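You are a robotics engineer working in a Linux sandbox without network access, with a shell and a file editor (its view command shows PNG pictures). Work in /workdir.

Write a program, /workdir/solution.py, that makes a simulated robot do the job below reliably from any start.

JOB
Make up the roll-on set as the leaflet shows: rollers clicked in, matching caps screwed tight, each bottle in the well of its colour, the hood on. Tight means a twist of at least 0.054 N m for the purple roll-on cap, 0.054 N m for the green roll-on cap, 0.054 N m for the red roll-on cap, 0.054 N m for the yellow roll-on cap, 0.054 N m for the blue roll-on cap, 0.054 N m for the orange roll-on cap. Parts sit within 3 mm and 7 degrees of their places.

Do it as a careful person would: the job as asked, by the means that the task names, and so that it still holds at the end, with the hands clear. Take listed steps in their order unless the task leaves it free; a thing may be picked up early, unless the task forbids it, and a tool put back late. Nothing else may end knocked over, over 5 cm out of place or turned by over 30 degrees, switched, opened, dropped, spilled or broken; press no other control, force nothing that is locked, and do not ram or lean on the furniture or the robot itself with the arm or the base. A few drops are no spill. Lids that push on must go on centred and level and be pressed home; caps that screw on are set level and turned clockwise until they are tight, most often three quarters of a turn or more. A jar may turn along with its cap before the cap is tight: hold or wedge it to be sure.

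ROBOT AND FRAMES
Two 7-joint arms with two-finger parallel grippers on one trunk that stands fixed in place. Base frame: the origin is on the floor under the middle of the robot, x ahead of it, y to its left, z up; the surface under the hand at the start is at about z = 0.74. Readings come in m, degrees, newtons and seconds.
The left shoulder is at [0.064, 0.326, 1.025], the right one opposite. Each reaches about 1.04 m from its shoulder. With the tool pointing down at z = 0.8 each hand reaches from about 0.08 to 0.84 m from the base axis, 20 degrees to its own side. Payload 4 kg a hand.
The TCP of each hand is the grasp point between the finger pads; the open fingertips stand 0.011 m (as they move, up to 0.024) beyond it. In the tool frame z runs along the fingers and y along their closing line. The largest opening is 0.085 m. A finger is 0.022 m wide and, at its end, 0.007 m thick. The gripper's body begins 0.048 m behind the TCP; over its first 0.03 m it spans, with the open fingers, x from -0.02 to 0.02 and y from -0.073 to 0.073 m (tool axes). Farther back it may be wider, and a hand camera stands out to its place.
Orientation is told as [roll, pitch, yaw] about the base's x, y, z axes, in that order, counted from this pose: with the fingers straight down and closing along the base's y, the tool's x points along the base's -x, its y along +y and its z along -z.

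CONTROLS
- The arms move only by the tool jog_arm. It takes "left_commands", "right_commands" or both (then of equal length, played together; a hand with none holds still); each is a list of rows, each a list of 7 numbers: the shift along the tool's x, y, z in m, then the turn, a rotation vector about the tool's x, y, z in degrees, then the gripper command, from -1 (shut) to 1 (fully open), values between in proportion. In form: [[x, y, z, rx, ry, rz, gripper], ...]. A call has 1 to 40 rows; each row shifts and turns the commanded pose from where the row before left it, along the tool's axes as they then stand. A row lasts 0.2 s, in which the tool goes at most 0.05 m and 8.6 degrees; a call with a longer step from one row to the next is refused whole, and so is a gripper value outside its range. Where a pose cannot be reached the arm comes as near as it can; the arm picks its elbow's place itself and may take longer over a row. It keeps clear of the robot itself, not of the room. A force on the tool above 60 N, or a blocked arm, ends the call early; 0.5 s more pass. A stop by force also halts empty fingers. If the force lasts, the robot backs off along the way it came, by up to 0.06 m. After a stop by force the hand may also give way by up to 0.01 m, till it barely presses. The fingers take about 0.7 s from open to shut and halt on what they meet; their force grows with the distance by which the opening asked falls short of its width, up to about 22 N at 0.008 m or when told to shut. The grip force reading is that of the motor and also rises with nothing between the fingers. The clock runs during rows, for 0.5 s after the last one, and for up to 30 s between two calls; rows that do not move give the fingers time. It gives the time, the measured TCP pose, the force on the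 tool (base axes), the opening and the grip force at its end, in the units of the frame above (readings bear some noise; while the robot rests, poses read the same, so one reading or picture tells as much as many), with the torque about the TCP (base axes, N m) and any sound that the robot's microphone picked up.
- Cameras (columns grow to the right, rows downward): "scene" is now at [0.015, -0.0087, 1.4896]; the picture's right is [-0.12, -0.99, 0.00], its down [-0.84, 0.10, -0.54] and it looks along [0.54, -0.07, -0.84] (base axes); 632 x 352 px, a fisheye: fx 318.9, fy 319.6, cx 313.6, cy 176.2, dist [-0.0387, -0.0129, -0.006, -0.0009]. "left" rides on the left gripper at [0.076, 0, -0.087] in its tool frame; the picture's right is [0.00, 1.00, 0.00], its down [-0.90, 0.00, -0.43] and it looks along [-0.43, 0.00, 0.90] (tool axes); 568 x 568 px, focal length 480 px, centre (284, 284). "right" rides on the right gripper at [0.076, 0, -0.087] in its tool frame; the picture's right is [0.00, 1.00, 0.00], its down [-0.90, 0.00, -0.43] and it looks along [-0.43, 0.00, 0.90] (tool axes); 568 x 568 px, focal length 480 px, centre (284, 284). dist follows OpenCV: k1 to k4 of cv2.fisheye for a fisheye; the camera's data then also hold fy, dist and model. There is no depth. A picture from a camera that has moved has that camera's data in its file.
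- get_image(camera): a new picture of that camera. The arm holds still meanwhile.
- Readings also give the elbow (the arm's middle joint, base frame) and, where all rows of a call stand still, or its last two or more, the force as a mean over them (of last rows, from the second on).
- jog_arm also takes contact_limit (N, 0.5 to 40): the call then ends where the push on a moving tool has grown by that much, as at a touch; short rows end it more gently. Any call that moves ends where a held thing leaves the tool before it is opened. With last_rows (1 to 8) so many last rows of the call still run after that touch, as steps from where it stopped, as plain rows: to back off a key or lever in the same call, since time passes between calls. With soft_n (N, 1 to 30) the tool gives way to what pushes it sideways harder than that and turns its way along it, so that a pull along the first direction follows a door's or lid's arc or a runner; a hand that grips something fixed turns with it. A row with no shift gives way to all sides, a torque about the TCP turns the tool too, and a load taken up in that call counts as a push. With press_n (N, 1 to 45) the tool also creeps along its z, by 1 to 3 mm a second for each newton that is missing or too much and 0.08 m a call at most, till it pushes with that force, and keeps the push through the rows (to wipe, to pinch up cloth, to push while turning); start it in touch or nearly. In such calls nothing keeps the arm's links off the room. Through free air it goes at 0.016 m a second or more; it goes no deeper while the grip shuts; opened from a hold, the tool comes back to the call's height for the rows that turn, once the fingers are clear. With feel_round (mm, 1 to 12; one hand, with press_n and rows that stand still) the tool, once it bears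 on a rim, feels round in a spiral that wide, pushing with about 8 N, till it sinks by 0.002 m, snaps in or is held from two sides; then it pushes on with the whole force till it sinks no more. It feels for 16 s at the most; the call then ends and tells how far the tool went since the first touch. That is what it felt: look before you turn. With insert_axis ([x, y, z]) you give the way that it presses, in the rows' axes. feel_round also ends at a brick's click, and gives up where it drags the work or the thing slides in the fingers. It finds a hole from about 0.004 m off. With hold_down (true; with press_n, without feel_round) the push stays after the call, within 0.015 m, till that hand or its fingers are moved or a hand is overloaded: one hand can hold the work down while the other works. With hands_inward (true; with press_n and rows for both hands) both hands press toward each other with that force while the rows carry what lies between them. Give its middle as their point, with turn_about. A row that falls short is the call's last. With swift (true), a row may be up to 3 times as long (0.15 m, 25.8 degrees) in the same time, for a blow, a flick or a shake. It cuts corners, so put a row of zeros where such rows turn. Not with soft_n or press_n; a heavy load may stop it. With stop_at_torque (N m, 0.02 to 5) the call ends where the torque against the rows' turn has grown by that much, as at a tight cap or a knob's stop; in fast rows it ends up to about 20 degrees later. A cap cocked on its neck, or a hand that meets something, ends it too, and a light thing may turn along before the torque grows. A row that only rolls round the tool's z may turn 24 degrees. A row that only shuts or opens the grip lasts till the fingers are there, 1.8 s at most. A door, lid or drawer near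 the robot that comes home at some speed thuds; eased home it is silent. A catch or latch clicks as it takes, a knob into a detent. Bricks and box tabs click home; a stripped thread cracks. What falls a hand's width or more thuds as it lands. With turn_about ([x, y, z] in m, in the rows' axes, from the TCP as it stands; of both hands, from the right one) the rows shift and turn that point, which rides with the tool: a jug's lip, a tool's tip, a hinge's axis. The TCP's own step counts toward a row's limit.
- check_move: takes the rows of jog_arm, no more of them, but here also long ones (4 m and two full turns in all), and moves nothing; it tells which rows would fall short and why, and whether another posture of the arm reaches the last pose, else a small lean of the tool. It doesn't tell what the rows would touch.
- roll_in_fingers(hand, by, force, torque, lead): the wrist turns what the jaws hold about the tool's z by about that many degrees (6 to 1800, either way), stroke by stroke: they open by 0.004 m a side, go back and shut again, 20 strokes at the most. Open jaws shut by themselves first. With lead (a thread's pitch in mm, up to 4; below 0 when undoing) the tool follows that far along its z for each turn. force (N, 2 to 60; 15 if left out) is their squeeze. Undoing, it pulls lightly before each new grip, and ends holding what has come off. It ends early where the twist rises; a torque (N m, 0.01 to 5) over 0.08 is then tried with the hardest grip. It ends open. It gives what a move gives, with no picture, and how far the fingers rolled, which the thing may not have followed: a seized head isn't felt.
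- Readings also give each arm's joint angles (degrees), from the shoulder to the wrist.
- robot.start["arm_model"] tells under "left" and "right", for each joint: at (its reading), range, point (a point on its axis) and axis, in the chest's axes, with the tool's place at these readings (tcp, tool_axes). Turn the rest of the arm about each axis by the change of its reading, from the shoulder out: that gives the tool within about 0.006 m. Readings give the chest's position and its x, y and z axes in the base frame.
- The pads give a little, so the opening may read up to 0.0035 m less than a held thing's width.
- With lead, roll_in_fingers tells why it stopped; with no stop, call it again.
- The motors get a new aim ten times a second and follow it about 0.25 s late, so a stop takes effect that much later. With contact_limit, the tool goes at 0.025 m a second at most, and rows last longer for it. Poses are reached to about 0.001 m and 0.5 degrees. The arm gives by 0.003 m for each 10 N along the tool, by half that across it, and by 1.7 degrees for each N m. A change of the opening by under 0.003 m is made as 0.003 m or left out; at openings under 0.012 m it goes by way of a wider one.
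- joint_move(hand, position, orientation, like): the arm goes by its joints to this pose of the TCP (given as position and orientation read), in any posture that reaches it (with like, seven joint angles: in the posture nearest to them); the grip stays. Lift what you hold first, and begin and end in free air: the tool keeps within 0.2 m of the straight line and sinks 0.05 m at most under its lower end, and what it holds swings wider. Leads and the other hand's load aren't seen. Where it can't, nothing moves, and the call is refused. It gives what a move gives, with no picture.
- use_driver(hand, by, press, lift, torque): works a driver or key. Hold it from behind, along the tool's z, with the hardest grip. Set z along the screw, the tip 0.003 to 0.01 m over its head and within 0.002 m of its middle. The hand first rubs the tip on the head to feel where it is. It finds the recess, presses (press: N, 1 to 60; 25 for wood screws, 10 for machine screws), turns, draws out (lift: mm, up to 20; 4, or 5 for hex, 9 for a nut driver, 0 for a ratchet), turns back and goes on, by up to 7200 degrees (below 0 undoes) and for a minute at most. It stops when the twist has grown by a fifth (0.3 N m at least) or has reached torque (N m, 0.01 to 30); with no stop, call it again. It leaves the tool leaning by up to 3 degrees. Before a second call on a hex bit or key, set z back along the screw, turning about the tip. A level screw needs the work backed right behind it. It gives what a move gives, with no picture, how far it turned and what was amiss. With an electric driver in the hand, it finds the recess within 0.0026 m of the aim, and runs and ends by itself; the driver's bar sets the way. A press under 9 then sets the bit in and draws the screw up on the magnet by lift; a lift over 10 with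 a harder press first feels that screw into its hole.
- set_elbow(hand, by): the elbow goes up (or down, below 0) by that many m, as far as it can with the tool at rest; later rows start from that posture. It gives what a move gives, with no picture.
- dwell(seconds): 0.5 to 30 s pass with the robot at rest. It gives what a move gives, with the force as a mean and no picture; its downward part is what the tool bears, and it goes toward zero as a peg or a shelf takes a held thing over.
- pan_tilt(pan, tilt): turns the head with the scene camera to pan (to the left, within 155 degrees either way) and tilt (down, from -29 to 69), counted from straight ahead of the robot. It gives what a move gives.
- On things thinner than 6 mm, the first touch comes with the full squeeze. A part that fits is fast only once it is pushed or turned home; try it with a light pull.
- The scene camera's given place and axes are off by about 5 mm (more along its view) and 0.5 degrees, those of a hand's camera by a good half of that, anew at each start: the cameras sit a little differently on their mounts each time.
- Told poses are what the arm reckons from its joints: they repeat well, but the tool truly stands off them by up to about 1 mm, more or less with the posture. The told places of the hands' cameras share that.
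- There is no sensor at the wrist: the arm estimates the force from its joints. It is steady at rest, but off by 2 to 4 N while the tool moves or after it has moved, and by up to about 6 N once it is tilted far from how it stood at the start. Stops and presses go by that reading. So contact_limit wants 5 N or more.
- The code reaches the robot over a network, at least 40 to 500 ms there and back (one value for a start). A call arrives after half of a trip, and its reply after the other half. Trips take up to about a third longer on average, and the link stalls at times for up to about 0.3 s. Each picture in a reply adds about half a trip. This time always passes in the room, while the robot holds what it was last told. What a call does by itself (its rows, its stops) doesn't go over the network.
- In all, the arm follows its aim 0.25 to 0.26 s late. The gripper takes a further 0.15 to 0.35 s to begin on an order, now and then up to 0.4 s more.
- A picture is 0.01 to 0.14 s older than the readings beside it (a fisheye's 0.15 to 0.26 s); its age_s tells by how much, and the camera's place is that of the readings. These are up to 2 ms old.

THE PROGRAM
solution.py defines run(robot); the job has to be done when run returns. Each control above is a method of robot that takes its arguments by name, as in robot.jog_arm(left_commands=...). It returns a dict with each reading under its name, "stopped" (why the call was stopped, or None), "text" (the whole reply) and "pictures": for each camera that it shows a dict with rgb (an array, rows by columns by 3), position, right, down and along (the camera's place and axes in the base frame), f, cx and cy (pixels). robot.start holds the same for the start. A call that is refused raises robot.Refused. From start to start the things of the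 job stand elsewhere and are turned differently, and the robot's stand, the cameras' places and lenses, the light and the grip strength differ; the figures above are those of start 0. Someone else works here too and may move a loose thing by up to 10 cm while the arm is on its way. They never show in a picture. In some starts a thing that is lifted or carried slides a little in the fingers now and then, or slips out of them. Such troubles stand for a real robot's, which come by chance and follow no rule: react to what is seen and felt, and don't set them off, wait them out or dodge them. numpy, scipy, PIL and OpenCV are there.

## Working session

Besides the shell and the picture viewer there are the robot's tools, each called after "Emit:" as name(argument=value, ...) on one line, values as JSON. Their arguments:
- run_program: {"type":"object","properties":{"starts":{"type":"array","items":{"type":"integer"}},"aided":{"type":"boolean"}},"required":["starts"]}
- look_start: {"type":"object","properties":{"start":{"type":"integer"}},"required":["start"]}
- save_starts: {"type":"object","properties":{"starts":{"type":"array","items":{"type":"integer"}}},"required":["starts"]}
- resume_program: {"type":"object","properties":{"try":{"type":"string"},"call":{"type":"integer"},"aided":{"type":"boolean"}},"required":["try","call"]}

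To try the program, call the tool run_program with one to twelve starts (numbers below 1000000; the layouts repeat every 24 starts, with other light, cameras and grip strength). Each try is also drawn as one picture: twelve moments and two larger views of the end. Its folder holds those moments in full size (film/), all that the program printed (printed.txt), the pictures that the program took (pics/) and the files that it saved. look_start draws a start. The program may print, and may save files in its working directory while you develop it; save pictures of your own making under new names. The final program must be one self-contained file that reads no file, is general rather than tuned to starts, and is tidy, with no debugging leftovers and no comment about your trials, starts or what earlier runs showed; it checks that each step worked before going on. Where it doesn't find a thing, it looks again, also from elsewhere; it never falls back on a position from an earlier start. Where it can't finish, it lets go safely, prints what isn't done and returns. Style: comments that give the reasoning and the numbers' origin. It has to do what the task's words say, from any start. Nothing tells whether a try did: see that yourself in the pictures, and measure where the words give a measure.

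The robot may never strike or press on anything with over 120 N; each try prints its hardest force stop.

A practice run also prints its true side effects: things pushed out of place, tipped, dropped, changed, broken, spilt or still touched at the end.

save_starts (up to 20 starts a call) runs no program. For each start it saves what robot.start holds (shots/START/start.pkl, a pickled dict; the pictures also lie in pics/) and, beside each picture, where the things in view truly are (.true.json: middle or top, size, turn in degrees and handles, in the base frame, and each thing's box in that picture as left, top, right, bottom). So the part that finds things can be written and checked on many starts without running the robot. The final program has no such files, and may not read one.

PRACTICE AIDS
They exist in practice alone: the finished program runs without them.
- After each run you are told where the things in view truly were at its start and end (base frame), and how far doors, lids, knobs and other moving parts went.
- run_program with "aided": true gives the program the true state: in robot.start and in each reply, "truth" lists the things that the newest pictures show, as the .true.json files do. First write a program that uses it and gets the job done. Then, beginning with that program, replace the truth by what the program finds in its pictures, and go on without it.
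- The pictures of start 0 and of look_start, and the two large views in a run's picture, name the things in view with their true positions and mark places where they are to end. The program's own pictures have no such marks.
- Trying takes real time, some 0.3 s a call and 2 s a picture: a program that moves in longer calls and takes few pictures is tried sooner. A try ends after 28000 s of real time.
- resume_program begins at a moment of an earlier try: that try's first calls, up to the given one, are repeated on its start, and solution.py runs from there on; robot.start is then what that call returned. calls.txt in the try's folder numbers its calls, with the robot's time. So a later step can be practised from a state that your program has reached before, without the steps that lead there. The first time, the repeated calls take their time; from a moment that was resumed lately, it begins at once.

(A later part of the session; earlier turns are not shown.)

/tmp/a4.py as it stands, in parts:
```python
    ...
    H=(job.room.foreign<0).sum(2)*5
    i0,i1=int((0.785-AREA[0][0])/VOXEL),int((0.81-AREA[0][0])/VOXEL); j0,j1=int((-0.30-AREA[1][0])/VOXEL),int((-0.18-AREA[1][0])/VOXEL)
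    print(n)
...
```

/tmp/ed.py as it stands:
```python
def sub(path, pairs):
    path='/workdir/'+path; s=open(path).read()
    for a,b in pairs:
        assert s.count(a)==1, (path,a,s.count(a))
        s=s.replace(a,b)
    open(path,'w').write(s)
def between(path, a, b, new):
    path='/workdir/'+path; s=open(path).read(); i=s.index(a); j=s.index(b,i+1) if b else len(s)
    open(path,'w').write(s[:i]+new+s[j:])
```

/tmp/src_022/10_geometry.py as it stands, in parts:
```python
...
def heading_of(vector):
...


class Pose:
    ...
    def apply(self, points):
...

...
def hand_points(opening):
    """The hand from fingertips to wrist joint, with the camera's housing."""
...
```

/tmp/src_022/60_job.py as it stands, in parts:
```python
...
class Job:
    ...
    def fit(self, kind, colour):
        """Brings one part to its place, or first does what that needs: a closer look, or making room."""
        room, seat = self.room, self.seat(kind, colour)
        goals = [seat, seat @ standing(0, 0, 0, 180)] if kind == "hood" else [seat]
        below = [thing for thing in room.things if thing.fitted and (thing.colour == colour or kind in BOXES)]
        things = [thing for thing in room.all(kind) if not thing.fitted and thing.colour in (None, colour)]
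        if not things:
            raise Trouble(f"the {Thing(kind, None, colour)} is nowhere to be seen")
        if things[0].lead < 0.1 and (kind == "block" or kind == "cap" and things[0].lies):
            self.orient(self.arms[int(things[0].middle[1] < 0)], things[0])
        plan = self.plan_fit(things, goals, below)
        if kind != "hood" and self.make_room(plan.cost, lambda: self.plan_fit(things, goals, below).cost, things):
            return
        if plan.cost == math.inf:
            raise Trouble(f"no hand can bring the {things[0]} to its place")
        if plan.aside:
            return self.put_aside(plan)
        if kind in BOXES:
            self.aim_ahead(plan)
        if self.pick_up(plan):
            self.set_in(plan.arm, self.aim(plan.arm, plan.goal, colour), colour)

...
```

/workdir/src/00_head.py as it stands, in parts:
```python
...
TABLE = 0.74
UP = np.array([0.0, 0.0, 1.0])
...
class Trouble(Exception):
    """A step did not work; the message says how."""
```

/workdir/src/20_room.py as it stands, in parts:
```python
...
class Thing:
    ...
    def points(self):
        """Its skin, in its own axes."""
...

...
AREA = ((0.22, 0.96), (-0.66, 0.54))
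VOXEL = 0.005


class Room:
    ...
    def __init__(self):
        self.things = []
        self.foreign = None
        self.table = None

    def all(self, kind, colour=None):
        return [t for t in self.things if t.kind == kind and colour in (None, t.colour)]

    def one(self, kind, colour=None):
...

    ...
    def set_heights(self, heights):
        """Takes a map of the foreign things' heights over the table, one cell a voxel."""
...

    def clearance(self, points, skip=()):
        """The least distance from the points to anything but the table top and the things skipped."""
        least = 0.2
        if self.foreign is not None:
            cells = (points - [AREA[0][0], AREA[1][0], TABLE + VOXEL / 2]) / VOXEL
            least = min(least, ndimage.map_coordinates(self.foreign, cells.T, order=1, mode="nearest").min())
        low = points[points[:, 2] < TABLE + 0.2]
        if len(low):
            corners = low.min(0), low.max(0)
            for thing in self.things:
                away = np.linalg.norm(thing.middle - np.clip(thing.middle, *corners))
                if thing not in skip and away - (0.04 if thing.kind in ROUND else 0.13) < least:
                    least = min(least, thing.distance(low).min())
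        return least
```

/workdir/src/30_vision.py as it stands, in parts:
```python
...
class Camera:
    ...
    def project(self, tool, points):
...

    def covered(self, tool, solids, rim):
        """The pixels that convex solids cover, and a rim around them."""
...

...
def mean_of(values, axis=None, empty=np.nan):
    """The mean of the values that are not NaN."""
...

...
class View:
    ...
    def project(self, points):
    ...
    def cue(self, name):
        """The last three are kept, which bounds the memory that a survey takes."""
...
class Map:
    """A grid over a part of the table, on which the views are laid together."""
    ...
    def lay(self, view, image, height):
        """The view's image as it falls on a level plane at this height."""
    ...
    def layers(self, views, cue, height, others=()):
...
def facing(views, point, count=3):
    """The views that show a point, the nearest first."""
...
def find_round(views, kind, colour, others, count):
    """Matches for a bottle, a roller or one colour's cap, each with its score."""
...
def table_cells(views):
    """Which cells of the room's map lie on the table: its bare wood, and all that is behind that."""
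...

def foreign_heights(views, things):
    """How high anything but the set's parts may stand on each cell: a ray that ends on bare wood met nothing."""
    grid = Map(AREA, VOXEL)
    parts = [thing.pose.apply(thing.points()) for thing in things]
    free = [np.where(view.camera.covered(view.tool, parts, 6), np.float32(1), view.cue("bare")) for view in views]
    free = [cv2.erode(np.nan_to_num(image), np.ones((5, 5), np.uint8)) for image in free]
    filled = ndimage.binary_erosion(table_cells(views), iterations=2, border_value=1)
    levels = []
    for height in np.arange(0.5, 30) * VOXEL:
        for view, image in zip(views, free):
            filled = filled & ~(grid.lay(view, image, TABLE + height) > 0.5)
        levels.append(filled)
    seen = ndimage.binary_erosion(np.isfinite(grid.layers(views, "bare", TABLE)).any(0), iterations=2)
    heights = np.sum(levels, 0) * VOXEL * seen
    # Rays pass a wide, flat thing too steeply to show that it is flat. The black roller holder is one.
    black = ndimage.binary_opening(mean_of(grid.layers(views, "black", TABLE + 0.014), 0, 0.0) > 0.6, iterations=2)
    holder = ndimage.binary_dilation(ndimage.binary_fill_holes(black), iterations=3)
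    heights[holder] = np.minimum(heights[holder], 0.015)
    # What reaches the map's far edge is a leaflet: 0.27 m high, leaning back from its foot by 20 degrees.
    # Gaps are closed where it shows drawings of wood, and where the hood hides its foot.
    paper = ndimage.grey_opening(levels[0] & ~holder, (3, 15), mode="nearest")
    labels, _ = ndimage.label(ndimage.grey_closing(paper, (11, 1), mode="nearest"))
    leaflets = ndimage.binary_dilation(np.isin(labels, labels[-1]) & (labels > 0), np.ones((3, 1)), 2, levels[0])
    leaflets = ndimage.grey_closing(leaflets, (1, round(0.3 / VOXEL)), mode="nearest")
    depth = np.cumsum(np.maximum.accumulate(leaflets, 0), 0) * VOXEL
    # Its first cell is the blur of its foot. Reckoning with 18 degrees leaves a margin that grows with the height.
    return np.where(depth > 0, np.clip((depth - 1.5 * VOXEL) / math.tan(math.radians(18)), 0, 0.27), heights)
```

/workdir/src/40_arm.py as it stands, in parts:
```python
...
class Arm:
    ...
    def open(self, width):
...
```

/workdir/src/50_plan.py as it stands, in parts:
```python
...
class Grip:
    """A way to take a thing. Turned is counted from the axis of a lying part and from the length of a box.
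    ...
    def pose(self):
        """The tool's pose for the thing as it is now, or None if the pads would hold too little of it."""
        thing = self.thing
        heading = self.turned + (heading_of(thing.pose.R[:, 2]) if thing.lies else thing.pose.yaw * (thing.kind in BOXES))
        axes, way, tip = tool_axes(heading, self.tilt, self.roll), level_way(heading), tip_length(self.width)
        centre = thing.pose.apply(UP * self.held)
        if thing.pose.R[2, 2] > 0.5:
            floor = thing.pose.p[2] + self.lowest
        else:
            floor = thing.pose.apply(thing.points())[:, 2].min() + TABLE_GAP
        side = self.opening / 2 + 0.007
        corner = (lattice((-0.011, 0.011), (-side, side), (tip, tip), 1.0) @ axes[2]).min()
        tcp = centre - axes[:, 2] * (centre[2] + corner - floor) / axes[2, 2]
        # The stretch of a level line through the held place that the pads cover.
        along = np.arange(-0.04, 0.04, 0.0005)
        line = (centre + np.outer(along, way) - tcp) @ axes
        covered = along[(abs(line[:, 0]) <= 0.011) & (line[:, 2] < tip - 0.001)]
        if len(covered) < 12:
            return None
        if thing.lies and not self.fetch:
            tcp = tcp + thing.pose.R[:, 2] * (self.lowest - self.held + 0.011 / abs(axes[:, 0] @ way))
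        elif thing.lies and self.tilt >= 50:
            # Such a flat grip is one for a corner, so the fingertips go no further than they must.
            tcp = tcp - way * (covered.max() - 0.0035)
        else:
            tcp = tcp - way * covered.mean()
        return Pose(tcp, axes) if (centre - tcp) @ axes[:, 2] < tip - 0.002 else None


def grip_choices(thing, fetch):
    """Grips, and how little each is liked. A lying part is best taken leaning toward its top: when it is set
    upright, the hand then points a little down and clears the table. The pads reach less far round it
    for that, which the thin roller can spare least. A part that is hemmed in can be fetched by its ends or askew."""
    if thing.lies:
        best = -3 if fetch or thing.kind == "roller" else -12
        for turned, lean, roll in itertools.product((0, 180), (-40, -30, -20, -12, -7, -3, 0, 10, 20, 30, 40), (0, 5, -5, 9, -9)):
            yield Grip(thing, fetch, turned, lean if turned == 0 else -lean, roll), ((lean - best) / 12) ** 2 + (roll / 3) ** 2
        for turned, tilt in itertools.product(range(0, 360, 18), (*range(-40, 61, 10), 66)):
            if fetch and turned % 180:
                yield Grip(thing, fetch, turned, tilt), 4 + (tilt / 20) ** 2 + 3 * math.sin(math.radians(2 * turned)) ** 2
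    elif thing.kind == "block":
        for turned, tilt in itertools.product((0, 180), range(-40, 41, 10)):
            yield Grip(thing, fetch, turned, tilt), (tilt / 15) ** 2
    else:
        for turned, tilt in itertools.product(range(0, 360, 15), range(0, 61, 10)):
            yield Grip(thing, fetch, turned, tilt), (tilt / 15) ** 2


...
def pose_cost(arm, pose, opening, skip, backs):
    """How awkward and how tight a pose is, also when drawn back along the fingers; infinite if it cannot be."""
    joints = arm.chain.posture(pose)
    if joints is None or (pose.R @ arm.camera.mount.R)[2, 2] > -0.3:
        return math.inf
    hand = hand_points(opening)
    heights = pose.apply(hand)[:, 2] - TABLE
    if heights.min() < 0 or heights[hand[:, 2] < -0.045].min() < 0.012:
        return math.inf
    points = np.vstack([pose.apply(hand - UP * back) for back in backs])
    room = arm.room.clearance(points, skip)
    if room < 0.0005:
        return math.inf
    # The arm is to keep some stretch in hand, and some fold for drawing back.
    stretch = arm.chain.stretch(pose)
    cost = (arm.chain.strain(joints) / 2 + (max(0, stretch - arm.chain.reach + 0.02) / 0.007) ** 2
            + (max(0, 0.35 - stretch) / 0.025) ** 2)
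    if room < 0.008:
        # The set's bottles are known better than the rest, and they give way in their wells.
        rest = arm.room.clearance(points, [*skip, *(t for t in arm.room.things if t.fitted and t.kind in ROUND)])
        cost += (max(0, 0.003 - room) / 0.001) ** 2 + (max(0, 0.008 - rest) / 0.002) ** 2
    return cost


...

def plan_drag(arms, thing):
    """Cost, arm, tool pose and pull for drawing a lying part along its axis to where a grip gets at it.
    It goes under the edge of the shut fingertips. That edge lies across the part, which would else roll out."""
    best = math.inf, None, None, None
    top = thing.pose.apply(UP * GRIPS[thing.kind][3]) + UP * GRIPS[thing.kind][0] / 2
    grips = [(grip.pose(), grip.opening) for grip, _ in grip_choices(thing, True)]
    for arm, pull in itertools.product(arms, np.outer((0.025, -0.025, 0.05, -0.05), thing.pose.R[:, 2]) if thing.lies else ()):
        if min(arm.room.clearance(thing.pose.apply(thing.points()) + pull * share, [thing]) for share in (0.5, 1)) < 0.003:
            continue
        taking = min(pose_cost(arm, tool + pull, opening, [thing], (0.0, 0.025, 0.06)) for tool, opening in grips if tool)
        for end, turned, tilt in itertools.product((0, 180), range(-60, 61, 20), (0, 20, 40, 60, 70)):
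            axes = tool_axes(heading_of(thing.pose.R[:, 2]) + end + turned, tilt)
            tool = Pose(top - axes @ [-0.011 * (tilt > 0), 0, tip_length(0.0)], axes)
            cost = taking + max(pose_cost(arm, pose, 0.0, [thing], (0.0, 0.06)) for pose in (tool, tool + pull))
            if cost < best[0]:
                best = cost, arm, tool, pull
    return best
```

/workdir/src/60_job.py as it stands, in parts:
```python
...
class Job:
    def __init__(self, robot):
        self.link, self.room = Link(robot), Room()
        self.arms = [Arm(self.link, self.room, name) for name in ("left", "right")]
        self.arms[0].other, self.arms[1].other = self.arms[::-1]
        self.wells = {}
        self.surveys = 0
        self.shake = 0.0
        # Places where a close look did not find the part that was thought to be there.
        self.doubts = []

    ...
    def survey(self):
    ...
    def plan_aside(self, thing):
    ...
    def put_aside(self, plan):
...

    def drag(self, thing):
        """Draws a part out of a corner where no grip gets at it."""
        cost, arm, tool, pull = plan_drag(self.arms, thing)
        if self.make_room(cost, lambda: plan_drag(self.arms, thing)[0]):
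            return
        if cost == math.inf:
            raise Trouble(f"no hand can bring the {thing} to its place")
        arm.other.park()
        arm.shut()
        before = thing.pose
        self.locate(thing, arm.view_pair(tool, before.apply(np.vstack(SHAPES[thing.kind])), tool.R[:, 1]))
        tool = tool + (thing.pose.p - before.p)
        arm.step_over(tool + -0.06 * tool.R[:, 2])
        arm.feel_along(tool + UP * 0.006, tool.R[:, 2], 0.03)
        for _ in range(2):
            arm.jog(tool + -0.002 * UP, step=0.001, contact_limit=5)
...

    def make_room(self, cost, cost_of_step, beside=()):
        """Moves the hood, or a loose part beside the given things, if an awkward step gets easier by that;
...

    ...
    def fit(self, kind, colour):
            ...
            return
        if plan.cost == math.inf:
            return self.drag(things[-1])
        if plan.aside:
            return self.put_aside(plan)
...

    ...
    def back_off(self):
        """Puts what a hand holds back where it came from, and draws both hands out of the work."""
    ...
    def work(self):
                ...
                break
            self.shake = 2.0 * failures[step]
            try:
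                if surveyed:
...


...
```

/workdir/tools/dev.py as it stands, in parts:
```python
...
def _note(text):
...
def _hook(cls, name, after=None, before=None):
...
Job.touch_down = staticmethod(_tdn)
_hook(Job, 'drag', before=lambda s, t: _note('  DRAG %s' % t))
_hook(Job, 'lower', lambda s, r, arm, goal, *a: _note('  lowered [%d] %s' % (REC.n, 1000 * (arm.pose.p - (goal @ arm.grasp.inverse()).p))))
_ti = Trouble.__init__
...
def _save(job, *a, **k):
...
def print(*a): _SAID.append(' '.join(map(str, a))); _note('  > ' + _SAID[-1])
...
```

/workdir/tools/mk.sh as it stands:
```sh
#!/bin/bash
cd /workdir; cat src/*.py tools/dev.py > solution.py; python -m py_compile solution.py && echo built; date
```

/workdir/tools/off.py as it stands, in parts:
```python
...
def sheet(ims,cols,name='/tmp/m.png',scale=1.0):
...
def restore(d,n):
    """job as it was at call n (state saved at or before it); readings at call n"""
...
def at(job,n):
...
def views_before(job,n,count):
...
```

View /tmp/m.png

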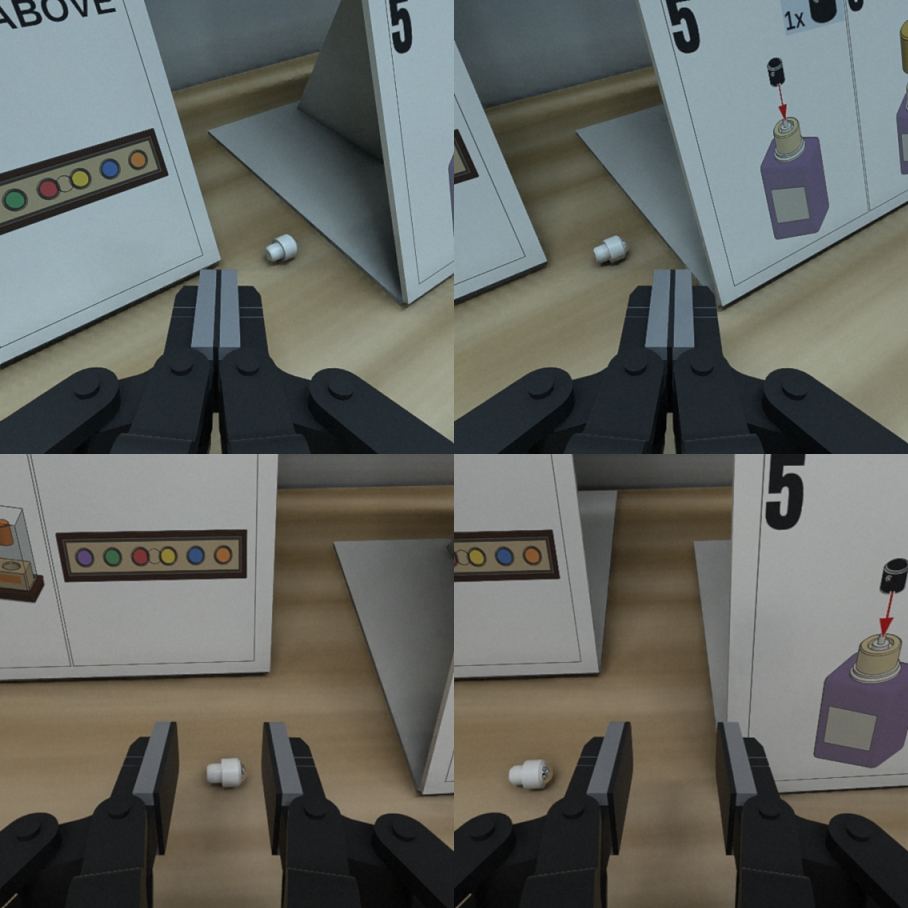

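```bash
cd /workdir; cat > /tmp/e3.py <<'E'
exec(open('/tmp/ed.py').read())
s=open('/workdir/src/30_vision.py').read()
i=s.index('def foreign_heights')
s=s[:i]+'''def carved(views, things):
    """Level by level from the table up, the cells that may be filled: a ray that ends on bare wood,
    or on one of the things, met nothing else."""
    grid = Map(AREA, VOXEL)
    parts = [thing.pose.apply(thing.points()) for thing in things]
    free = [np.where(view.camera.covered(view.tool, parts, 6), np.float32(1), view.cue("bare")) for view in views]
    free = [cv2.erode(np.nan_to_num(image), np.ones((5, 5), np.uint8)) for image in free]
    filled = ndimage.binary_erosion(table_cells(views), iterations=2, border_value=1)
    for height in np.arange(0.5, 30) * VOXEL:
        for view, image in zip(views, free):
            filled = filled & ~(grid.lay(view, image, TABLE + height) > 0.5)
        yield filled


def foreign_heights(views, things):
    """How high anything but the set's parts may stand on each cell."""
    grid = Map(AREA, VOXEL)
    levels = list(carved(views, things))
    seen = ndimage.binary_erosion(np.isfinite(grid.layers(views, "bare", TABLE)).any(0), iterations=2)
    heights = np.sum(levels, 0) * VOXEL * seen
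    # Rays pass a wide, flat thing too steeply to show that it is flat. The black roller holder is one.
    black = ndimage.binary_opening(mean_of(grid.layers(views, "black", TABLE + 0.014), 0, 0.0) > 0.6, iterations=2)
    holder = ndimage.binary_dilation(ndimage.binary_fill_holes(black), iterations=3)
    heights[holder] = np.minimum(heights[holder], 0.015)
    # What reaches the map's far edge is a leaflet: 0.27 m high, leaning back from its foot by 20 degrees.
    # Gaps are closed where it shows drawings of wood, and where the hood hides its foot.
    paper = ndimage.grey_opening(levels[0] & ~holder, (3, 15), mode="nearest")
    labels, _ = ndimage.label(ndimage.grey_closing(paper, (11, 1), mode="nearest"))
    leaflets = np.isin(labels, labels[-1]) & (labels > 0)
    hidden = next(carved(views, [thing for thing in things if thing.kind != "hood"]))
    leaflets |= ndimage.grey_closing(leaflets, (1, round(0.3 / VOXEL)), mode="nearest") & hidden
    # The opening has also shaved the corners of one that stands askew.
    leaflets = ndimage.binary_dilation(leaflets, np.ones((3, 1)), 2, levels[0])
    depth = np.cumsum(np.maximum.accumulate(leaflets, 0), 0) * VOXEL
    # Its first cell is the blur of its foot. Reckoning with 18 degrees leaves a margin that grows with the height.
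    return np.where(depth > 0, np.clip((depth - 1.5 * VOXEL) / math.tan(math.radians(18)), 0, 0.27), heights)


'''
open('/workdir/src/30_vision.py','w').write(s)
E
tail -c 200 src/30_vision.py | od -c | tail -3; python /tmp/e3.py; sed -i 's/int((0.81-AREA/int((0.86-AREA/' /tmp/a4.py; OMP_NUM_THREADS=1 python /tmp/a4.py
```

```text
0000260   8   )   )   ,       0   ,       0   .   2   7   )   ,       h
0000300   e   i   g   h   t   s   )  \n
0000310
79
0.860  175 190 190 190 190 190  25   .   .   .   .   .   .   .   .   .   .   . 270 270 270 270 270 270
0.855  160 175 175 175 175 175  10   .   .   .   .   .   .   .   .   .   .   . 270 270 270 270 270 270
0.850  145 160 160 160 160 160   .   .   .   .   .   .   .   .   .   .   .   . 270 270 270 270 270 270
0.845  130 145 145 145 145 145   .   .   .   .   .   .   .   .   .   .   .   . 270 270 270 270 270 270
0.840  115 130 130 130 130 130   .   .   .   .   .   .   .   .   .   .   .   . 270 270 270 270 270 270
0.835  100 115 115 115 115 115   .   .   .   .   .   .   .   .   .   .   .   . 270 270 270 270 270 270
0.830   85 100 100 100 100 100   .   .   .   .   .   .   .   .   .   .   .   . 270 270 270 270 270 270
0.825   70  85  85  85  85  85   .   .   .   .   .   .   .   .   .   .   .   . 270 270 270 270 270 270
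0.820   55  70  70  70  70  70   .   .   .   .   .   .   .   .   .   .   .   . 270 270 270 270 270 270
0.815   40  55  55  55  55  55   .   .   .   .   .   .   .   .   .   .   .   . 270 270 270 270 270 270
0.810   25  40  40  40  40  40   .   .   .   .   .   .   .   .   .   .   .   . 255 255 255 255 255 255
0.805   10  25  25  25  25  25   .   .   .   .   .   .   .   .   .   .   .   . 240 240 240 240 240 240
0.800    .  10  10  10  10  10   .   .   .   .   .   .   .   .   .   .   .   . 225 225 225 225 225 225
0.795    .   .   .   .   .   .   .   .   .   .   .   .   .   .   .   .   .   . 210 210 210 210 210 210
0.790    .   .   .   .   .   .   .   .   .   .   .   .   .   .   .   .   .   . 190 190 190 190 190 190
hood 1 aside 25.864047483452858 ('left', 54, 66) drag 7.963045899113526 ('right', array([ 0.0023,  0.0499, -0.    ]), array([  0.,  40., 127.]))
hood 0 aside 25.864047483452858 ('left', 54, 66) drag 0.7924757241563181 ('right', array([ 0.0023,  0.0499, -0.    ]), array([ -0.,  70., 127.]))
671
0.860  190 190 190 190 190 190  10  10   .   .   .   .   .   .   .   .   .   . 270 270 270 270 270 270
0.855  175 175 175 175 175 175   .   .   .   .   .   .   .   .   .   .   .   . 270 270 270 270 270 270
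0.850  160 160 160 160 160 160   .   .   .   .   .   .   .   .   .   .   .   . 270 270 270 270 270 270
0.845  145 145 145 145 145 145   .   .   .   .   .   .   .   .   .   .   .   . 270 270 270 270 270 270
0.840  130 130 130 130 130 130   .   .   .   .   .   .   .   .   .   .   .   . 270 270 270 270 270 270
0.835  115 115 115 115 115 115   .   .   .   .   .   .   .   .   .   .   .   . 270 270 270 270 270 270
0.830  100 100 100 100 100 100   .   .   .   .   .   .   .   .   .   .   .   . 270 270 270 270 270 270
0.825   85  85  85  85  85  85   .   .   .   .   .   .   .   .   .   .   .   . 270 270 270 270 270 270
0.820   70  70  70  70  70  70   .   .   .   .   .   .   .   .   .   .   .   . 270 270 270 270 270 270
0.815   55  55  55  55  55  55   .   .   .   .   .   .   .   .   .   .   .   . 270 270 270 270 270 270
0.810   40  40  40  40  40  40   .   .   .   .   .   .   .   .   .   .   .   . 255 255 255 255 255 255
0.805   25  25  25  25  25  25   .   .   .   .   .   .   .   .   .   .   .   . 240 240 240 240 240 240
0.800   10  10  10  10  10  10   .   .   .   .   .   .   .   .   .   .   .   . 225 225 225 225 225 225
0.795    .   .   .   .   .   .   .   .   .   .   .   .   .   .   .   .   .   . 210 210 210 210 210 210
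0.790    .   .   .   .   .   .   .   .   .   .   .   .   .   .   .   .   .   . 190 190 190 190 190 190
hood 1 aside 26.864374362098353 ('left', 54, 66) drag 7.4644416632616135 ('right', array([ 0.0014,  0.025 , -0.    ]), array([  0.,  40., 127.]))
hood 0 aside 25.21829224862804 ('left', 54, 66) drag 1.4201127520223562 ('right', array([ 0.0014,  0.025 , -0.    ]), array([  0.,  60., 127.]))
747
0.860  190 175 175 175 175 175   .   .   .   .   .   .   .   .   .   .   .   . 270 270 270 270 270 270
0.855  175 160 160 160 160 160   .   .   .   .   .   .   .   .   .   .   .   . 270 270 270 270 270 270
0.850  160 145 145 145 145 145   .   .   .   .   .   .   .   .   .   .   .   . 270 270 270 270 270 270
0.845  145 130 130 130 130 130   .   .   .   .   .   .   .   .   .   .   .   . 270 270 270 270 270 270
0.840  130 115 115 115 115 115   .   .   .   .   .   .   .   .   .   .   .   . 270 270 270 270 270 270
0.835  115 100 100 100 100 100   .   .   .   .   .   .   .   .   .   .   .   . 270 270 270 270 270 270
0.830  100  85  85  85  85  85   .   .   .   .   .   .   .   .   .   .   .   . 270 270 270 270 270 270
0.825   85  70  70  70  70  70   .   .   .   .   .   .   .   .   .   .   .   . 270 270 270 270 270 270
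0.820   70  55  55  55  55  55   .   .   .   .   .   .   .   .   .   .   .   . 270 270 270 270 270 270
0.815   55  40  40  40  40  40   .   .   .   .   .   .   .   .   .   .   .   . 270 270 270 270 270 270
0.810   40  25  25  25  25  25   .   .   .   .   .   .   .   .   .   .   .   . 255 255 255 255 255 255
0.805   25  10  10  10  10  10   .   .   .   .   .   .   .   .   .   .   .   . 240 240 240 240 240 240
0.800   10   .   .   .   .   .   .   .   .   .   .   .   .   .   .   .   .   . 225 225 225 225 225 225
0.795    .   .   .   .   .   .   .   .   .   .   .   .   .   .   .   .   .   . 210 210 210 210 210 210
0.790    .   .   .   .   .   .   .   .   .   .   .   .   .   .   .   .   .   . 190 190 190 190 190 190
hood 1 aside 18.32229416434764 ('right', 180, -10) drag 8.098080905853434 ('right', array([ 0.0011,  0.025 , -0.    ]), array([ -0.,  40., 127.]))
hood 0 aside 18.32229416434764 ('right', 180, -10) drag 0.3345500647084957 ('right', array([ 0.0011,  0.025 , -0.    ]), array([  0.,  60., 127.]))
```

```bash
cd /workdir; cp -r src /tmp/src_023; cat > /tmp/e4.py <<'E'
exec(open('/tmp/ed.py').read())
s=open('/workdir/src/50_plan.py').read(); s=s[:s.index('def plan_drag')]; open('/workdir/src/50_plan.py','w').write(s)
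s=open('/workdir/src/60_job.py').read(); s=s[:s.index('    def drag(self')]+s[s.index('    def make_room('):]
s=s.replace("""            return self.drag(things[-1])
""","""            raise Trouble(f"no hand can bring the {things[0]} to its place")
""")
open('/workdir/src/60_job.py','w').write(s)
sub('tools/dev.py',[("_hook(Job, 'drag', before=lambda s, t: _note('  DRAG %s' % t))\n","")])
E
python /tmp/e4.py; tail -c 120 src/50_plan.py | od -c | tail -3; cat > /tmp/a5.py <<'E'
exec(open('/workdir/tools/off.py').read())
for d,n in (('023_start0',79),('023_start0',747),('024_start24',74),('024_start48',73)):
    job=restore(d,n)
    V=views_before(job,n,21)
    job.room.set_heights(foreign_heights(V,job.room.things))
    at(job,n)
    thing=min(job.room.all('roller'),key=lambda t:np.linalg.norm(t.middle-[0.783,-0.24,0.747]))
    job.room.things=[t for t in job.room.things if t is thing or t.kind in('plinth','hood')]
    out=[]
    for (g,dis),arm in itertools.product(grip_choices(thing,True),job.arms):
        tool=g.pose()
        if tool is None: continue
        c=pose_cost(arm,tool,g.opening,[thing],(0,0.025,0.06))
        if c<math.inf:
            pts=np.vstack([tool.apply(hand_points(g.opening)-UP*b) for b in (0,0.025,0.06)])
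            out.append((round(c+dis,1),round(dis,1),arm.name,g.turned,g.tilt,g.roll,round(1000*job.room.clearance(pts,[thing]),1)))
    print(d,n,heading_of(thing.pose.R[:,2]));[print('  ',o) for o in sorted(out)[:7]]
E
OMP_NUM_THREADS=1 python /tmp/a5.py
```

```text
0000140   y   ]   )   ]   )  \n                   r   e   t   u   r   n
0000160       b   e   s   t  \n  \n  \n
0000170
023_start0 79 -92.61539660970534
   (np.float64(25.4), 17.6, 'left', 54, 66, 0, np.float32(2.5))
   (np.float64(25.9), 17.6, 'right', 54, 66, 0, np.float32(2.5))
   (np.float64(29.0), 15.7, 'left', 54, 60, 0, np.float32(1.4))
   (np.float64(29.5), 15.7, 'right', 54, 60, 0, np.float32(1.4))
023_start0 747 -92.53470417682436
   (np.float64(18.3), 4.0, 'right', 180, -10, -5, np.float32(1.3))
   (np.float64(24.9), 17.6, 'left', 54, 66, 0, np.float32(2.7))
   (np.float64(25.4), 17.6, 'right', 54, 66, 0, np.float32(2.7))
   (np.float64(28.1), 15.7, 'left', 54, 60, 0, np.float32(1.6))
   (np.float64(28.6), 15.7, 'right', 54, 60, 0, np.float32(1.6))
   (np.float64(30.0), 10.7, 'right', 36, 40, 0, np.float32(0.6))
   (np.float64(35.2), 10.7, 'left', 36, 40, 0, np.float32(0.6))
024_start24 74 -93.4523501190119
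   (np.float64(25.0), 17.6, 'left', 54, 66, 0, np.float32(2.6))
   (np.float64(25.5), 17.6, 'right', 54, 66, 0, np.float32(2.6))
   (np.float64(28.5), 15.7, 'left', 54, 60, 0, np.float32(1.5))
   (np.float64(28.9), 15.7, 'right', 54, 60, 0, np.float32(1.5))
024_start48 73 -92.39832973929197
   (np.float64(26.8), 17.6, 'left', 54, 66, 0, np.float32(2.2))
   (np.float64(27.3), 17.6, 'right', 54, 66, 0, np.float32(2.2))
   (np.float64(31.3), 15.7, 'left', 54, 60, 0, np.float32(1.1))
   (np.float64(31.8), 15.7, 'right', 54, 60, 0, np.float32(1.1))
```

```bash
cd /workdir; cat > /tmp/e5.py <<'E'
exec(open('/tmp/ed.py').read())
sub('src/20_room.py',[("""        self.table = None

""","""        self.table = None
        # The map errs on the safe side by some millimetres; so much of that is given up.
        self.leeway = 0.0

"""),("""mode="nearest").min())
""","""mode="nearest").min() + self.leeway)
""")])
sub('src/60_job.py',[("""            self.shake = 2.0 * failures[step]
""","""            self.shake, self.room.leeway = 2.0 * failures[step], 0.001 * min(failures[step], 4)
""")])
E
python /tmp/e5.py
cat > tools/mode_nook.py <<'E'

def _run(robot):
    job = Job(robot); job.survey(); _save(job)
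    for k in range(3):
        try:
            thing = min(job.room.all('roller'), key=lambda t: np.linalg.norm(t.middle - [0.783, -0.24, 0.747]))
            plan = job.plan_aside(thing); _note('aside %.1f at %s' % (plan.cost, 1000 * thing.middle))
            job.put_aside(plan)
            plan = job.plan_aside(thing); _note('aside %.1f at %s' % (plan.cost, 1000 * thing.middle))
            job.put_aside(plan); break
        except Trouble as e:
            print(e); job.back_off(); job.survey()
    job.back_off()
E
cat src/*.py tools/dev.py tools/mode_nook.py > solution.py; python -m py_compile solution.py
```

```text
(no output)
```

Emit:
run_program(starts=[24,48], aided=true)

```text
start 24: the program ran to its end; ended at 329 s after 174 calls; force stops 0; side effects: none; picture: runs/025_start24/film.png
truly, at the start (base frame, m): dark wooden plinth middle [0.635, 0.033, 0.747], turned -81.0 degrees; bamboo well block middle [0.381, -0.014, 0.755], turned 92.0 degrees; purple lavender roll-on bottle middle [0.491, 0.045, 0.771], turned -160.0 degrees; green tea tree roll-on bottle middle [0.746, 0.183, 0.771], turned 131.0 degrees; red rosehip roll-on bottle middle [0.657, 0.28, 0.771], turned -136.0 degrees; yellow chamomile roll-on bottle middle [0.559, -0.008, 0.771], turned -81.0 degrees; blue juniper roll-on bottle middle [0.515, 0.149, 0.771], turned 110.0 degrees; orange neroli roll-on bottle middle [0.714, 0.243, 0.771], turned 38.0 degrees; clear display hood middle [0.748, 0.01, 0.794], turned -94.0 degrees; white roller insert middle [0.764, -0.155, 0.747], turned 47.0 degrees; white roller insert middle [0.674, -0.119, 0.746], turned -174.0 degrees; white roller insert middle [0.609, -0.114, 0.746], turned 29.0 degrees; white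 roller insert middle [0.39, -0.171, 0.746], turned 80.0 degrees; white roller insert middle [0.783, -0.24, 0.746], turned 87.0 degrees; white roller insert middle [0.493, 0.091, 0.747], turned -102.0 degrees; purple roll-on cap middle [0.457, -0.225, 0.75], turned 156.0 degrees
truly, at the end (base frame, m): dark wooden plinth middle [0.635, 0.033, 0.747], turned -81.0 degrees; bamboo well block middle [0.381, -0.014, 0.755], turned 92.0 degrees; purple lavender roll-on bottle middle [0.491, 0.045, 0.771], turned -160.0 degrees; green tea tree roll-on bottle middle [0.746, 0.183, 0.771], turned 131.0 degrees; red rosehip roll-on bottle middle [0.657, 0.28, 0.771], turned -136.0 degrees; yellow chamomile roll-on bottle middle [0.559, -0.008, 0.771], turned -81.0 degrees; blue juniper roll-on bottle middle [0.515, 0.149, 0.771], turned 110.0 degrees; orange neroli roll-on bottle middle [0.714, 0.243, 0.771], turned 38.0 degrees; clear display hood middle [0.748, 0.01, 0.794], turned -94.0 degrees; white roller insert middle [0.764, -0.155, 0.747], turned 47.0 degrees; white roller insert middle [0.674, -0.119, 0.746], turned -174.0 degrees; white roller insert middle [0.609, -0.114, 0.746], turned 29.0 degrees; white roller insert middle [0.797, -0.254, 0.747], turned 63.0 degrees; white roller insert middle [0.493, 0.091, 0.747], turned -102.0 degrees; purple roll-on cap middle [0.457, -0.225, 0.75], turned 156.0 degrees; green roll-on cap middle [0.627, 0.22, 0.75], turned -141.0 degrees
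                                                                                                                             ^^^^^^^^^^^^^^
AttributeError: 'NoneType' object has no attribute 'middle'

calls 174 | the roller slipped out of the fingers

start 48: the program ran to its end; ended at 272 s after 131 calls; force stops 0; side effects: none; picture: runs/025_start48/film.png
truly, at the start (base frame, m): dark wooden plinth middle [0.635, 0.033, 0.747], turned -81.0 degrees; bamboo well block middle [0.381, -0.014, 0.755], turned 92.0 degrees; purple lavender roll-on bottle middle [0.491, 0.045, 0.771], turned -160.0 degrees; green tea tree roll-on bottle middle [0.746, 0.183, 0.771], turned 131.0 degrees; red rosehip roll-on bottle middle [0.657, 0.28, 0.771], turned -136.0 degrees; yellow chamomile roll-on bottle middle [0.559, -0.008, 0.771], turned -81.0 degrees; blue juniper roll-on bottle middle [0.515, 0.149, 0.771], turned 110.0 degrees; orange neroli roll-on bottle middle [0.714, 0.243, 0.771], turned 38.0 degrees; clear display hood middle [0.748, 0.01, 0.794], turned -94.0 degrees; white roller insert middle [0.764, -0.155, 0.747], turned 47.0 degrees; white roller insert middle [0.674, -0.119, 0.746], turned -174.0 degrees; white roller insert middle [0.609, -0.114, 0.746], turned 29.0 degrees; white roller insert middle [0.39, -0.171, 0.746], turned 80.0 degrees; white roller insert middle [0.783, -0.24, 0.746], turned 87.0 degrees; white roller insert middle [0.493, 0.091, 0.747], turned -102.0 degrees; purple roll-on cap middle [0.457, -0.225, 0.75], turned 156.0 degrees
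truly, at the end (base frame, m): dark wooden plinth middle [0.635, 0.033, 0.747], turned -81.0 degrees; bamboo well block middle [0.381, -0.014, 0.755], turned 92.0 degrees; purple lavender roll-on bottle middle [0.491, 0.045, 0.771], turned -160.0 degrees; green tea tree roll-on bottle middle [0.746, 0.183, 0.771], turned 131.0 degrees; red rosehip roll-on bottle middle [0.657, 0.28, 0.771], turned -136.0 degrees; yellow chamomile roll-on bottle middle [0.559, -0.008, 0.771], turned -81.0 degrees; blue juniper roll-on bottle middle [0.515, 0.149, 0.771], turned 110.0 degrees; orange neroli roll-on bottle middle [0.714, 0.243, 0.771], turned 38.0 degrees; clear display hood middle [0.748, 0.01, 0.794], turned -94.0 degrees; white roller insert middle [0.674, -0.119, 0.746], turned -174.0 degrees; white roller insert middle [0.438, -0.36, 0.746], turned 90.0 degrees; white roller insert middle [0.493, 0.091, 0.747], turned -102.0 degrees; purple roll-on cap middle [0.457, -0.225, 0.75], turned 156.0 degrees; green roll-on cap middle [0.627, 0.22, 0.75], turned -141.0 degrees; red roll-on cap middle [0.497, 0.312, 0.75], turned -45.0 degrees; yellow roll-on cap middle [0.497, -0.043, 0.75], turned 127.0 degrees
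calls 131 |
```

```bash
cd /workdir; for s in 24 48; do grep -v "lead\|stock\|missed" runs/025_start$s/notes.txt | cut -c1-260; done
```

```text
survey   (call 0, t=0, real 0, cpu 1)
aside 26.3 at [ 782.6 -239.3  746.7]
  plan ASIDE (0.44,0.20) roller (0.783,-0.239) right (54, 66, 0) cost 26.3
  locate [83] roller contrast 0.62 err [0.2 0.1 0.6] tilt 90
  table [91] -0.5 (vision -0.0)
  !! [94] the roller slipped out of the fingers
  > the roller slipped out of the fingers
survey   (call 101, t=209, real 162, cpu 59)
aside inf at [ 800.7 -200.1  746.7]
Traceback (most recent call last):
  File "solution.py", line 2060, in run
    try: _run(REC)
         ~~~~^^^^^
  File "solution.py", line 2071, in _run
    job.put_aside(plan)
    ~~~~~~~~~~~~~^^^^^^
  File "solution.py", line 1623, in put_aside
    if self.pick_up(plan):
       ~~~~~~~~~~~~^^^^^^
  File "solution.py", line 1999, in g
    if before: before(self, *a, **k)
               ~~~~~~^^^^^^^^^^^^^^^
  File "solution.py", line 2008, in <lambda>
    _hook(Job, 'pick_up', before=lambda s, p: _note('  plan%s %s (%.3f,%.3f) %s %s cost %.1f' % (' ASIDE (%.2f,%.2f)' % tuple(p.goal.p[:2]) if p.aside else '', p.thing, *p.thing.middle[:2], p.arm.name, (p.grip.turned, p.grip.tilt, p.grip.roll), p.cost)))
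                                                                                                                                                                          ^^^^^^^^^^^^^^
AttributeError: 'NoneType' object has no attribute 'middle'

survey   (call 0, t=0, real 0, cpu 1)
aside 18.5 at [ 783.2 -239.4  746.7]
  plan ASIDE (0.44,-0.36) roller (0.783,-0.239) right (180, -10, -5) cost 18.5
  locate [82] roller contrast 0.28 err [0.4 1.4 1.4] tilt 90
  table [90] 0.1 (vision 0.7)
aside 0.0 at [ 437.6 -360.1  746.3]
  plan ASIDE (0.44,-0.36) roller (0.438,-0.360) right (180, 3, 0) cost 0.0
  locate [109] roller contrast 0.47 err [-0.  -0.1  0. ] tilt 90
  table [117] 0.3 (vision 0.4)
```

```bash
cd /workdir; cat > /tmp/e6.py <<'E'
exec(open('/tmp/ed.py').read())
sub('src/50_plan.py',[("""        elif thing.lies and self.tilt >= 50:
            # Such a flat grip is one for a corner, so the fingertips go no further than they must.
            tcp = tcp - way * (covered.max() - 0.0035)
""",""),
("""(*range(-40, 61, 10), 66)):
            if fetch and turned % 180:
                yield Grip(thing, fetch, turned, tilt), 4 + (tilt / 20) ** 2 + 3 * math.sin(math.radians(2 * turned)) ** 2
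""","""range(-40, 61, 10)):
            if fetch and turned % 180:
                yield Grip(thing, fetch, turned, tilt), 4 + (tilt / 20) ** 2 + 20 * math.sin(math.radians(2 * turned)) ** 4
"""),
("    if room < 0.0005:\n","    if room < -0.001:\n")])
E
python /tmp/e6.py; sed -i "s/('024_start48',73))/('024_start48',73),('025_start24',75))/; s/out.append((round(c+dis,1)/out.append((round(float(c+dis),1)/; s/round(1000\*job.room.clearance(pts,\[thing\]),1)/round(1000*float(job.room.clearance(pts,[thing])),1)/" /tmp/a5.py; grep -n "^survey\|^aside" runs/025_start24/notes.txt; ls runs/025_start24/state*;  OMP_NUM_THREADS=1 python /tmp/a5.py
```

```text
1:survey   (call 0, t=0, real 0, cpu 1)
6:aside 26.3 at [ 782.6 -239.3  746.7]
12:survey   (call 101, t=209, real 162, cpu 59)
21:aside inf at [ 800.7 -200.1  746.7]
runs/025_start24/state77.pkl
023_start0 79 -92.61539660970534
   (33.8, 4.0, 'right', 180, -10, -5, -0.4)
   (52.7, 29.4, 'left', 54, 60, 0, 0.2)
   (53.2, 29.4, 'right', 54, 60, 0, 0.2)
023_start0 747 -92.53470417682436
   (18.3, 4.0, 'right', 180, -10, -5, 1.3)
   (43.6, 24.4, 'right', 36, 40, 0, 0.6)
   (48.9, 24.4, 'left', 36, 40, 0, 0.6)
   (51.2, 29.4, 'left', 54, 60, 0, 0.3)
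   (51.7, 29.4, 'right', 54, 60, 0, 0.3)
   (57.5, 26.6, 'left', 36, 50, 0, -0.5)
   (57.6, 26.6, 'right', 36, 50, 0, -0.5)
024_start24 74 -93.4523501190119
   (28.1, 4.0, 'right', 180, -10, -5, 0.1)
   (52.0, 29.4, 'left', 54, 60, 0, 0.2)
   (52.5, 29.4, 'right', 54, 60, 0, 0.2)
024_start48 73 -92.39832973929197
   (30.4, 4.0, 'right', 180, -10, -5, -0.1)
   (56.0, 29.4, 'left', 54, 60, 0, -0.2)
   (56.5, 29.4, 'right', 54, 60, 0, -0.2)
   (60.6, 26.6, 'left', 54, 50, 0, -0.8)
   (60.9, 26.6, 'right', 54, 50, 0, -0.8)
025_start24 75 -92.98749141784036
   (24.6, 4.0, 'right', 180, -10, -5, 0.5)
   (52.6, 29.4, 'left', 54, 60, 0, 0.2)
   (53.1, 29.4, 'right', 54, 60, 0, 0.2)
```

```bash
cd /workdir; cat > /tmp/a6.py <<'E'
exec(open('/workdir/tools/off.py').read())
for d,n in (('023_start0',79),):
    job=restore(d,n)
    V=views_before(job,n,21)
    job.room.set_heights(foreign_heights(V,job.room.things))
    at(job,n)
    thing=min(job.room.all('roller'),key=lambda t:np.linalg.norm(t.middle-[0.783,-0.24,0.747]))
    job.room.things=[t for t in job.room.things if t is thing or t.kind in('plinth',)]
    out=[]; rng=np.random.default_rng(0)
    for k in range(6000):
        g=Grip(thing,True,rng.choice([0,180])+int(rng.uniform(-25,25)),int(rng.uniform(-45,45)),int(rng.uniform(-20,20)))
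        tool=g.pose()
        if tool is None: continue
        hp=hand_points(g.opening)
        pts=np.vstack([tool.apply(hp-UP*b) for b in (0,0.025,0.06)])
        room=job.room.clearance(pts,[thing])
        if room<0.0: continue
        c=min(pose_cost(arm,tool,g.opening,[thing],(0,0.025,0.06)) for arm in job.arms)
        cl=[job.room.clearance(tool.apply(hp[m]),[thing]) for m in (hp[:,2]>-0.05,(hp[:,2]<=-0.05)&(hp[:,0]<0.045)&(hp[:,2]>-0.1),(hp[:,0]<0.048)&(hp[:,2]<=-0.125),(hp[:,0]>0.048))]
        out.append((round(1000*float(room),1),round(float(c),1),int(g.turned),g.tilt,g.roll,[round(1000*float(x)) for x in cl]))
    [print('  ',o) for o in sorted(out)[::-1][:40]]; print(len(out))
E
OMP_NUM_THREADS=1 python /tmp/a6.py
```

```text
   (1.3, 14.3, 182, -8, -7, [8, 1, 10, 11])
   (1.2, 14.8, 177, -6, -6, [9, 1, 6, 1])
   (0.2, 22.7, 183, -7, -8, [9, 0, 8, 15])
3
```

```bash
cd /workdir; cat > /tmp/e7.py <<'E'
exec(open('/tmp/ed.py').read())
sub('src/50_plan.py',[("    if room < -0.001:\n","    if room < 0.0005:\n")])
sub('src/20_room.py',[("""        # The map errs on the safe side by some millimetres; so much of that is given up.
        self.leeway = 0.0
""","""        # The map errs on the safe side by up to a voxel; so much of that is given up.
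        self.leeway = LEEWAY
"""),("VOXEL = 0.005\n","VOXEL, LEEWAY = 0.005, 0.002\n")])
sub('src/60_job.py',[("0.001 * min(failures[step], 4)","min(VOXEL, LEEWAY + 0.001 * failures[step])")])
E
python /tmp/e7.py;  OMP_NUM_THREADS=1 python /tmp/a5.py | head -30
cat > /tmp/a7.py <<'E'
exec(open('/workdir/tools/off.py').read())
job=restore('025_start24',174)
V=views_before(job,174,21)
p=np.array([0.797,-0.254,0.747]); ims=[]
for v in facing(V,p,6):
    u=v.project(p).astype(int); im=cv2.copyMakeBorder(v.rgb,100,100,100,100,cv2.BORDER_CONSTANT)[u[1]:u[1]+200,u[0]:u[0]+200]; ims.append(im)
sheet(ims,3,scale=1.6)
others=[t for t in job.room.things if t.kind!='roller']
for t,s in sorted(find_round(V,'roller',None,others,6),key=lambda m:-m[1]): print(t.middle,round(s,2))
E
OMP_NUM_THREADS=1 python /tmp/a7.py
```

```text
023_start0 79 -92.61539660970534
   (16.5, 4.0, 'right', 180, -10, -5, 1.6)
   (38.5, 29.4, 'left', 54, 60, 0, 2.2)
   (39.0, 29.4, 'right', 54, 60, 0, 2.2)
023_start0 747 -92.53470417682436
   (9.6, 4.0, 'right', 180, -10, -5, 3.3)
   (31.8, 24.4, 'right', 36, 40, 0, 2.6)
   (37.1, 24.4, 'left', 36, 40, 0, 2.6)
   (37.9, 29.4, 'left', 54, 60, 0, 2.3)
   (38.4, 29.4, 'right', 54, 60, 0, 2.3)
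   (39.8, 26.6, 'left', 36, 50, 0, 1.5)
   (39.9, 26.6, 'right', 36, 50, 0, 1.5)
024_start24 74 -93.4523501190119
   (13.6, 4.0, 'right', 180, -10, -5, 2.1)
   (42.5, 29.4, 'left', 54, 60, 0, 1.5)
   (42.9, 29.4, 'right', 54, 60, 0, 1.5)
024_start48 73 -92.39832973929197
   (14.7, 4.0, 'right', 180, -10, -5, 1.9)
   (40.2, 29.4, 'left', 54, 60, 0, 1.8)
   (40.7, 29.4, 'right', 54, 60, 0, 1.8)
   (41.5, 26.6, 'left', 54, 50, 0, 1.2)
   (41.8, 26.6, 'right', 54, 50, 0, 1.2)
025_start24 75 -92.98749141784036
   (11.9, 4.0, 'right', 180, -10, -5, 2.5)
   (38.5, 29.4, 'left', 54, 60, 0, 2.2)
   (39.0, 29.4, 'right', 54, 60, 0, 2.2)
   (46.7, 26.6, 'left', 54, 50, 0, 0.5)
   (47.0, 26.6, 'right', 54, 50, 0, 0.5)
[0.4925 0.0907 0.7467] 0.8
[ 0.7638 -0.155   0.7467] 0.79
[ 0.6086 -0.1146  0.7467] 0.75
[ 0.6733 -0.1195  0.7467] 0.74
[ 0.3893 -0.1704  0.7467] 0.73
[ 0.8007 -0.2001  0.7467] 0.27
[ 0.7961 -0.2538  0.7467] 0.26
[0.8071 0.2038 0.7467] 0.25
[ 0.7277 -0.5329  0.7467] 0.19
[ 0.7895 -0.5805  0.7467] 0.11
```

View /tmp/m.png

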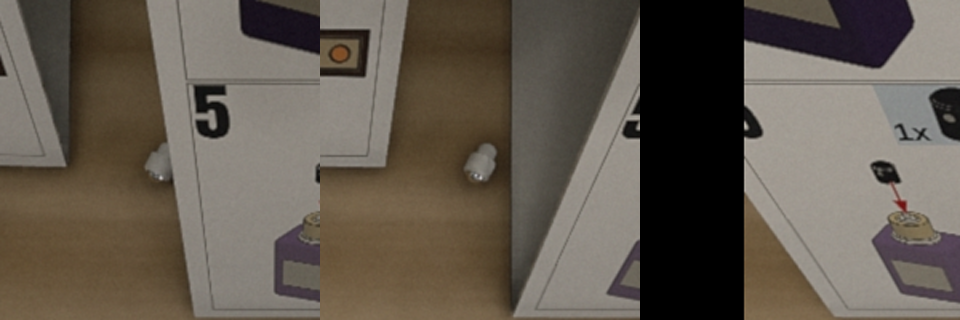

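```bash
cd /workdir; cat > /tmp/e8.py <<'E'
exec(open('/tmp/ed.py').read())
sub('src/60_job.py',[("""        if plan.cost == math.inf:
            raise""","""        if plan.cost == math.inf:
            self.doubts += [thing.middle for thing in things]
            raise"""),
("        # Places where a close look did not find the part that was thought to be there.\n","        # Places where a close look did not find the part that was thought to be there, or where no hand gets.\n")])
E
python /tmp/e8.py; tools/mk.sh; : > /tmp/mem.log
```

```text
built
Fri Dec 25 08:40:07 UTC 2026
```

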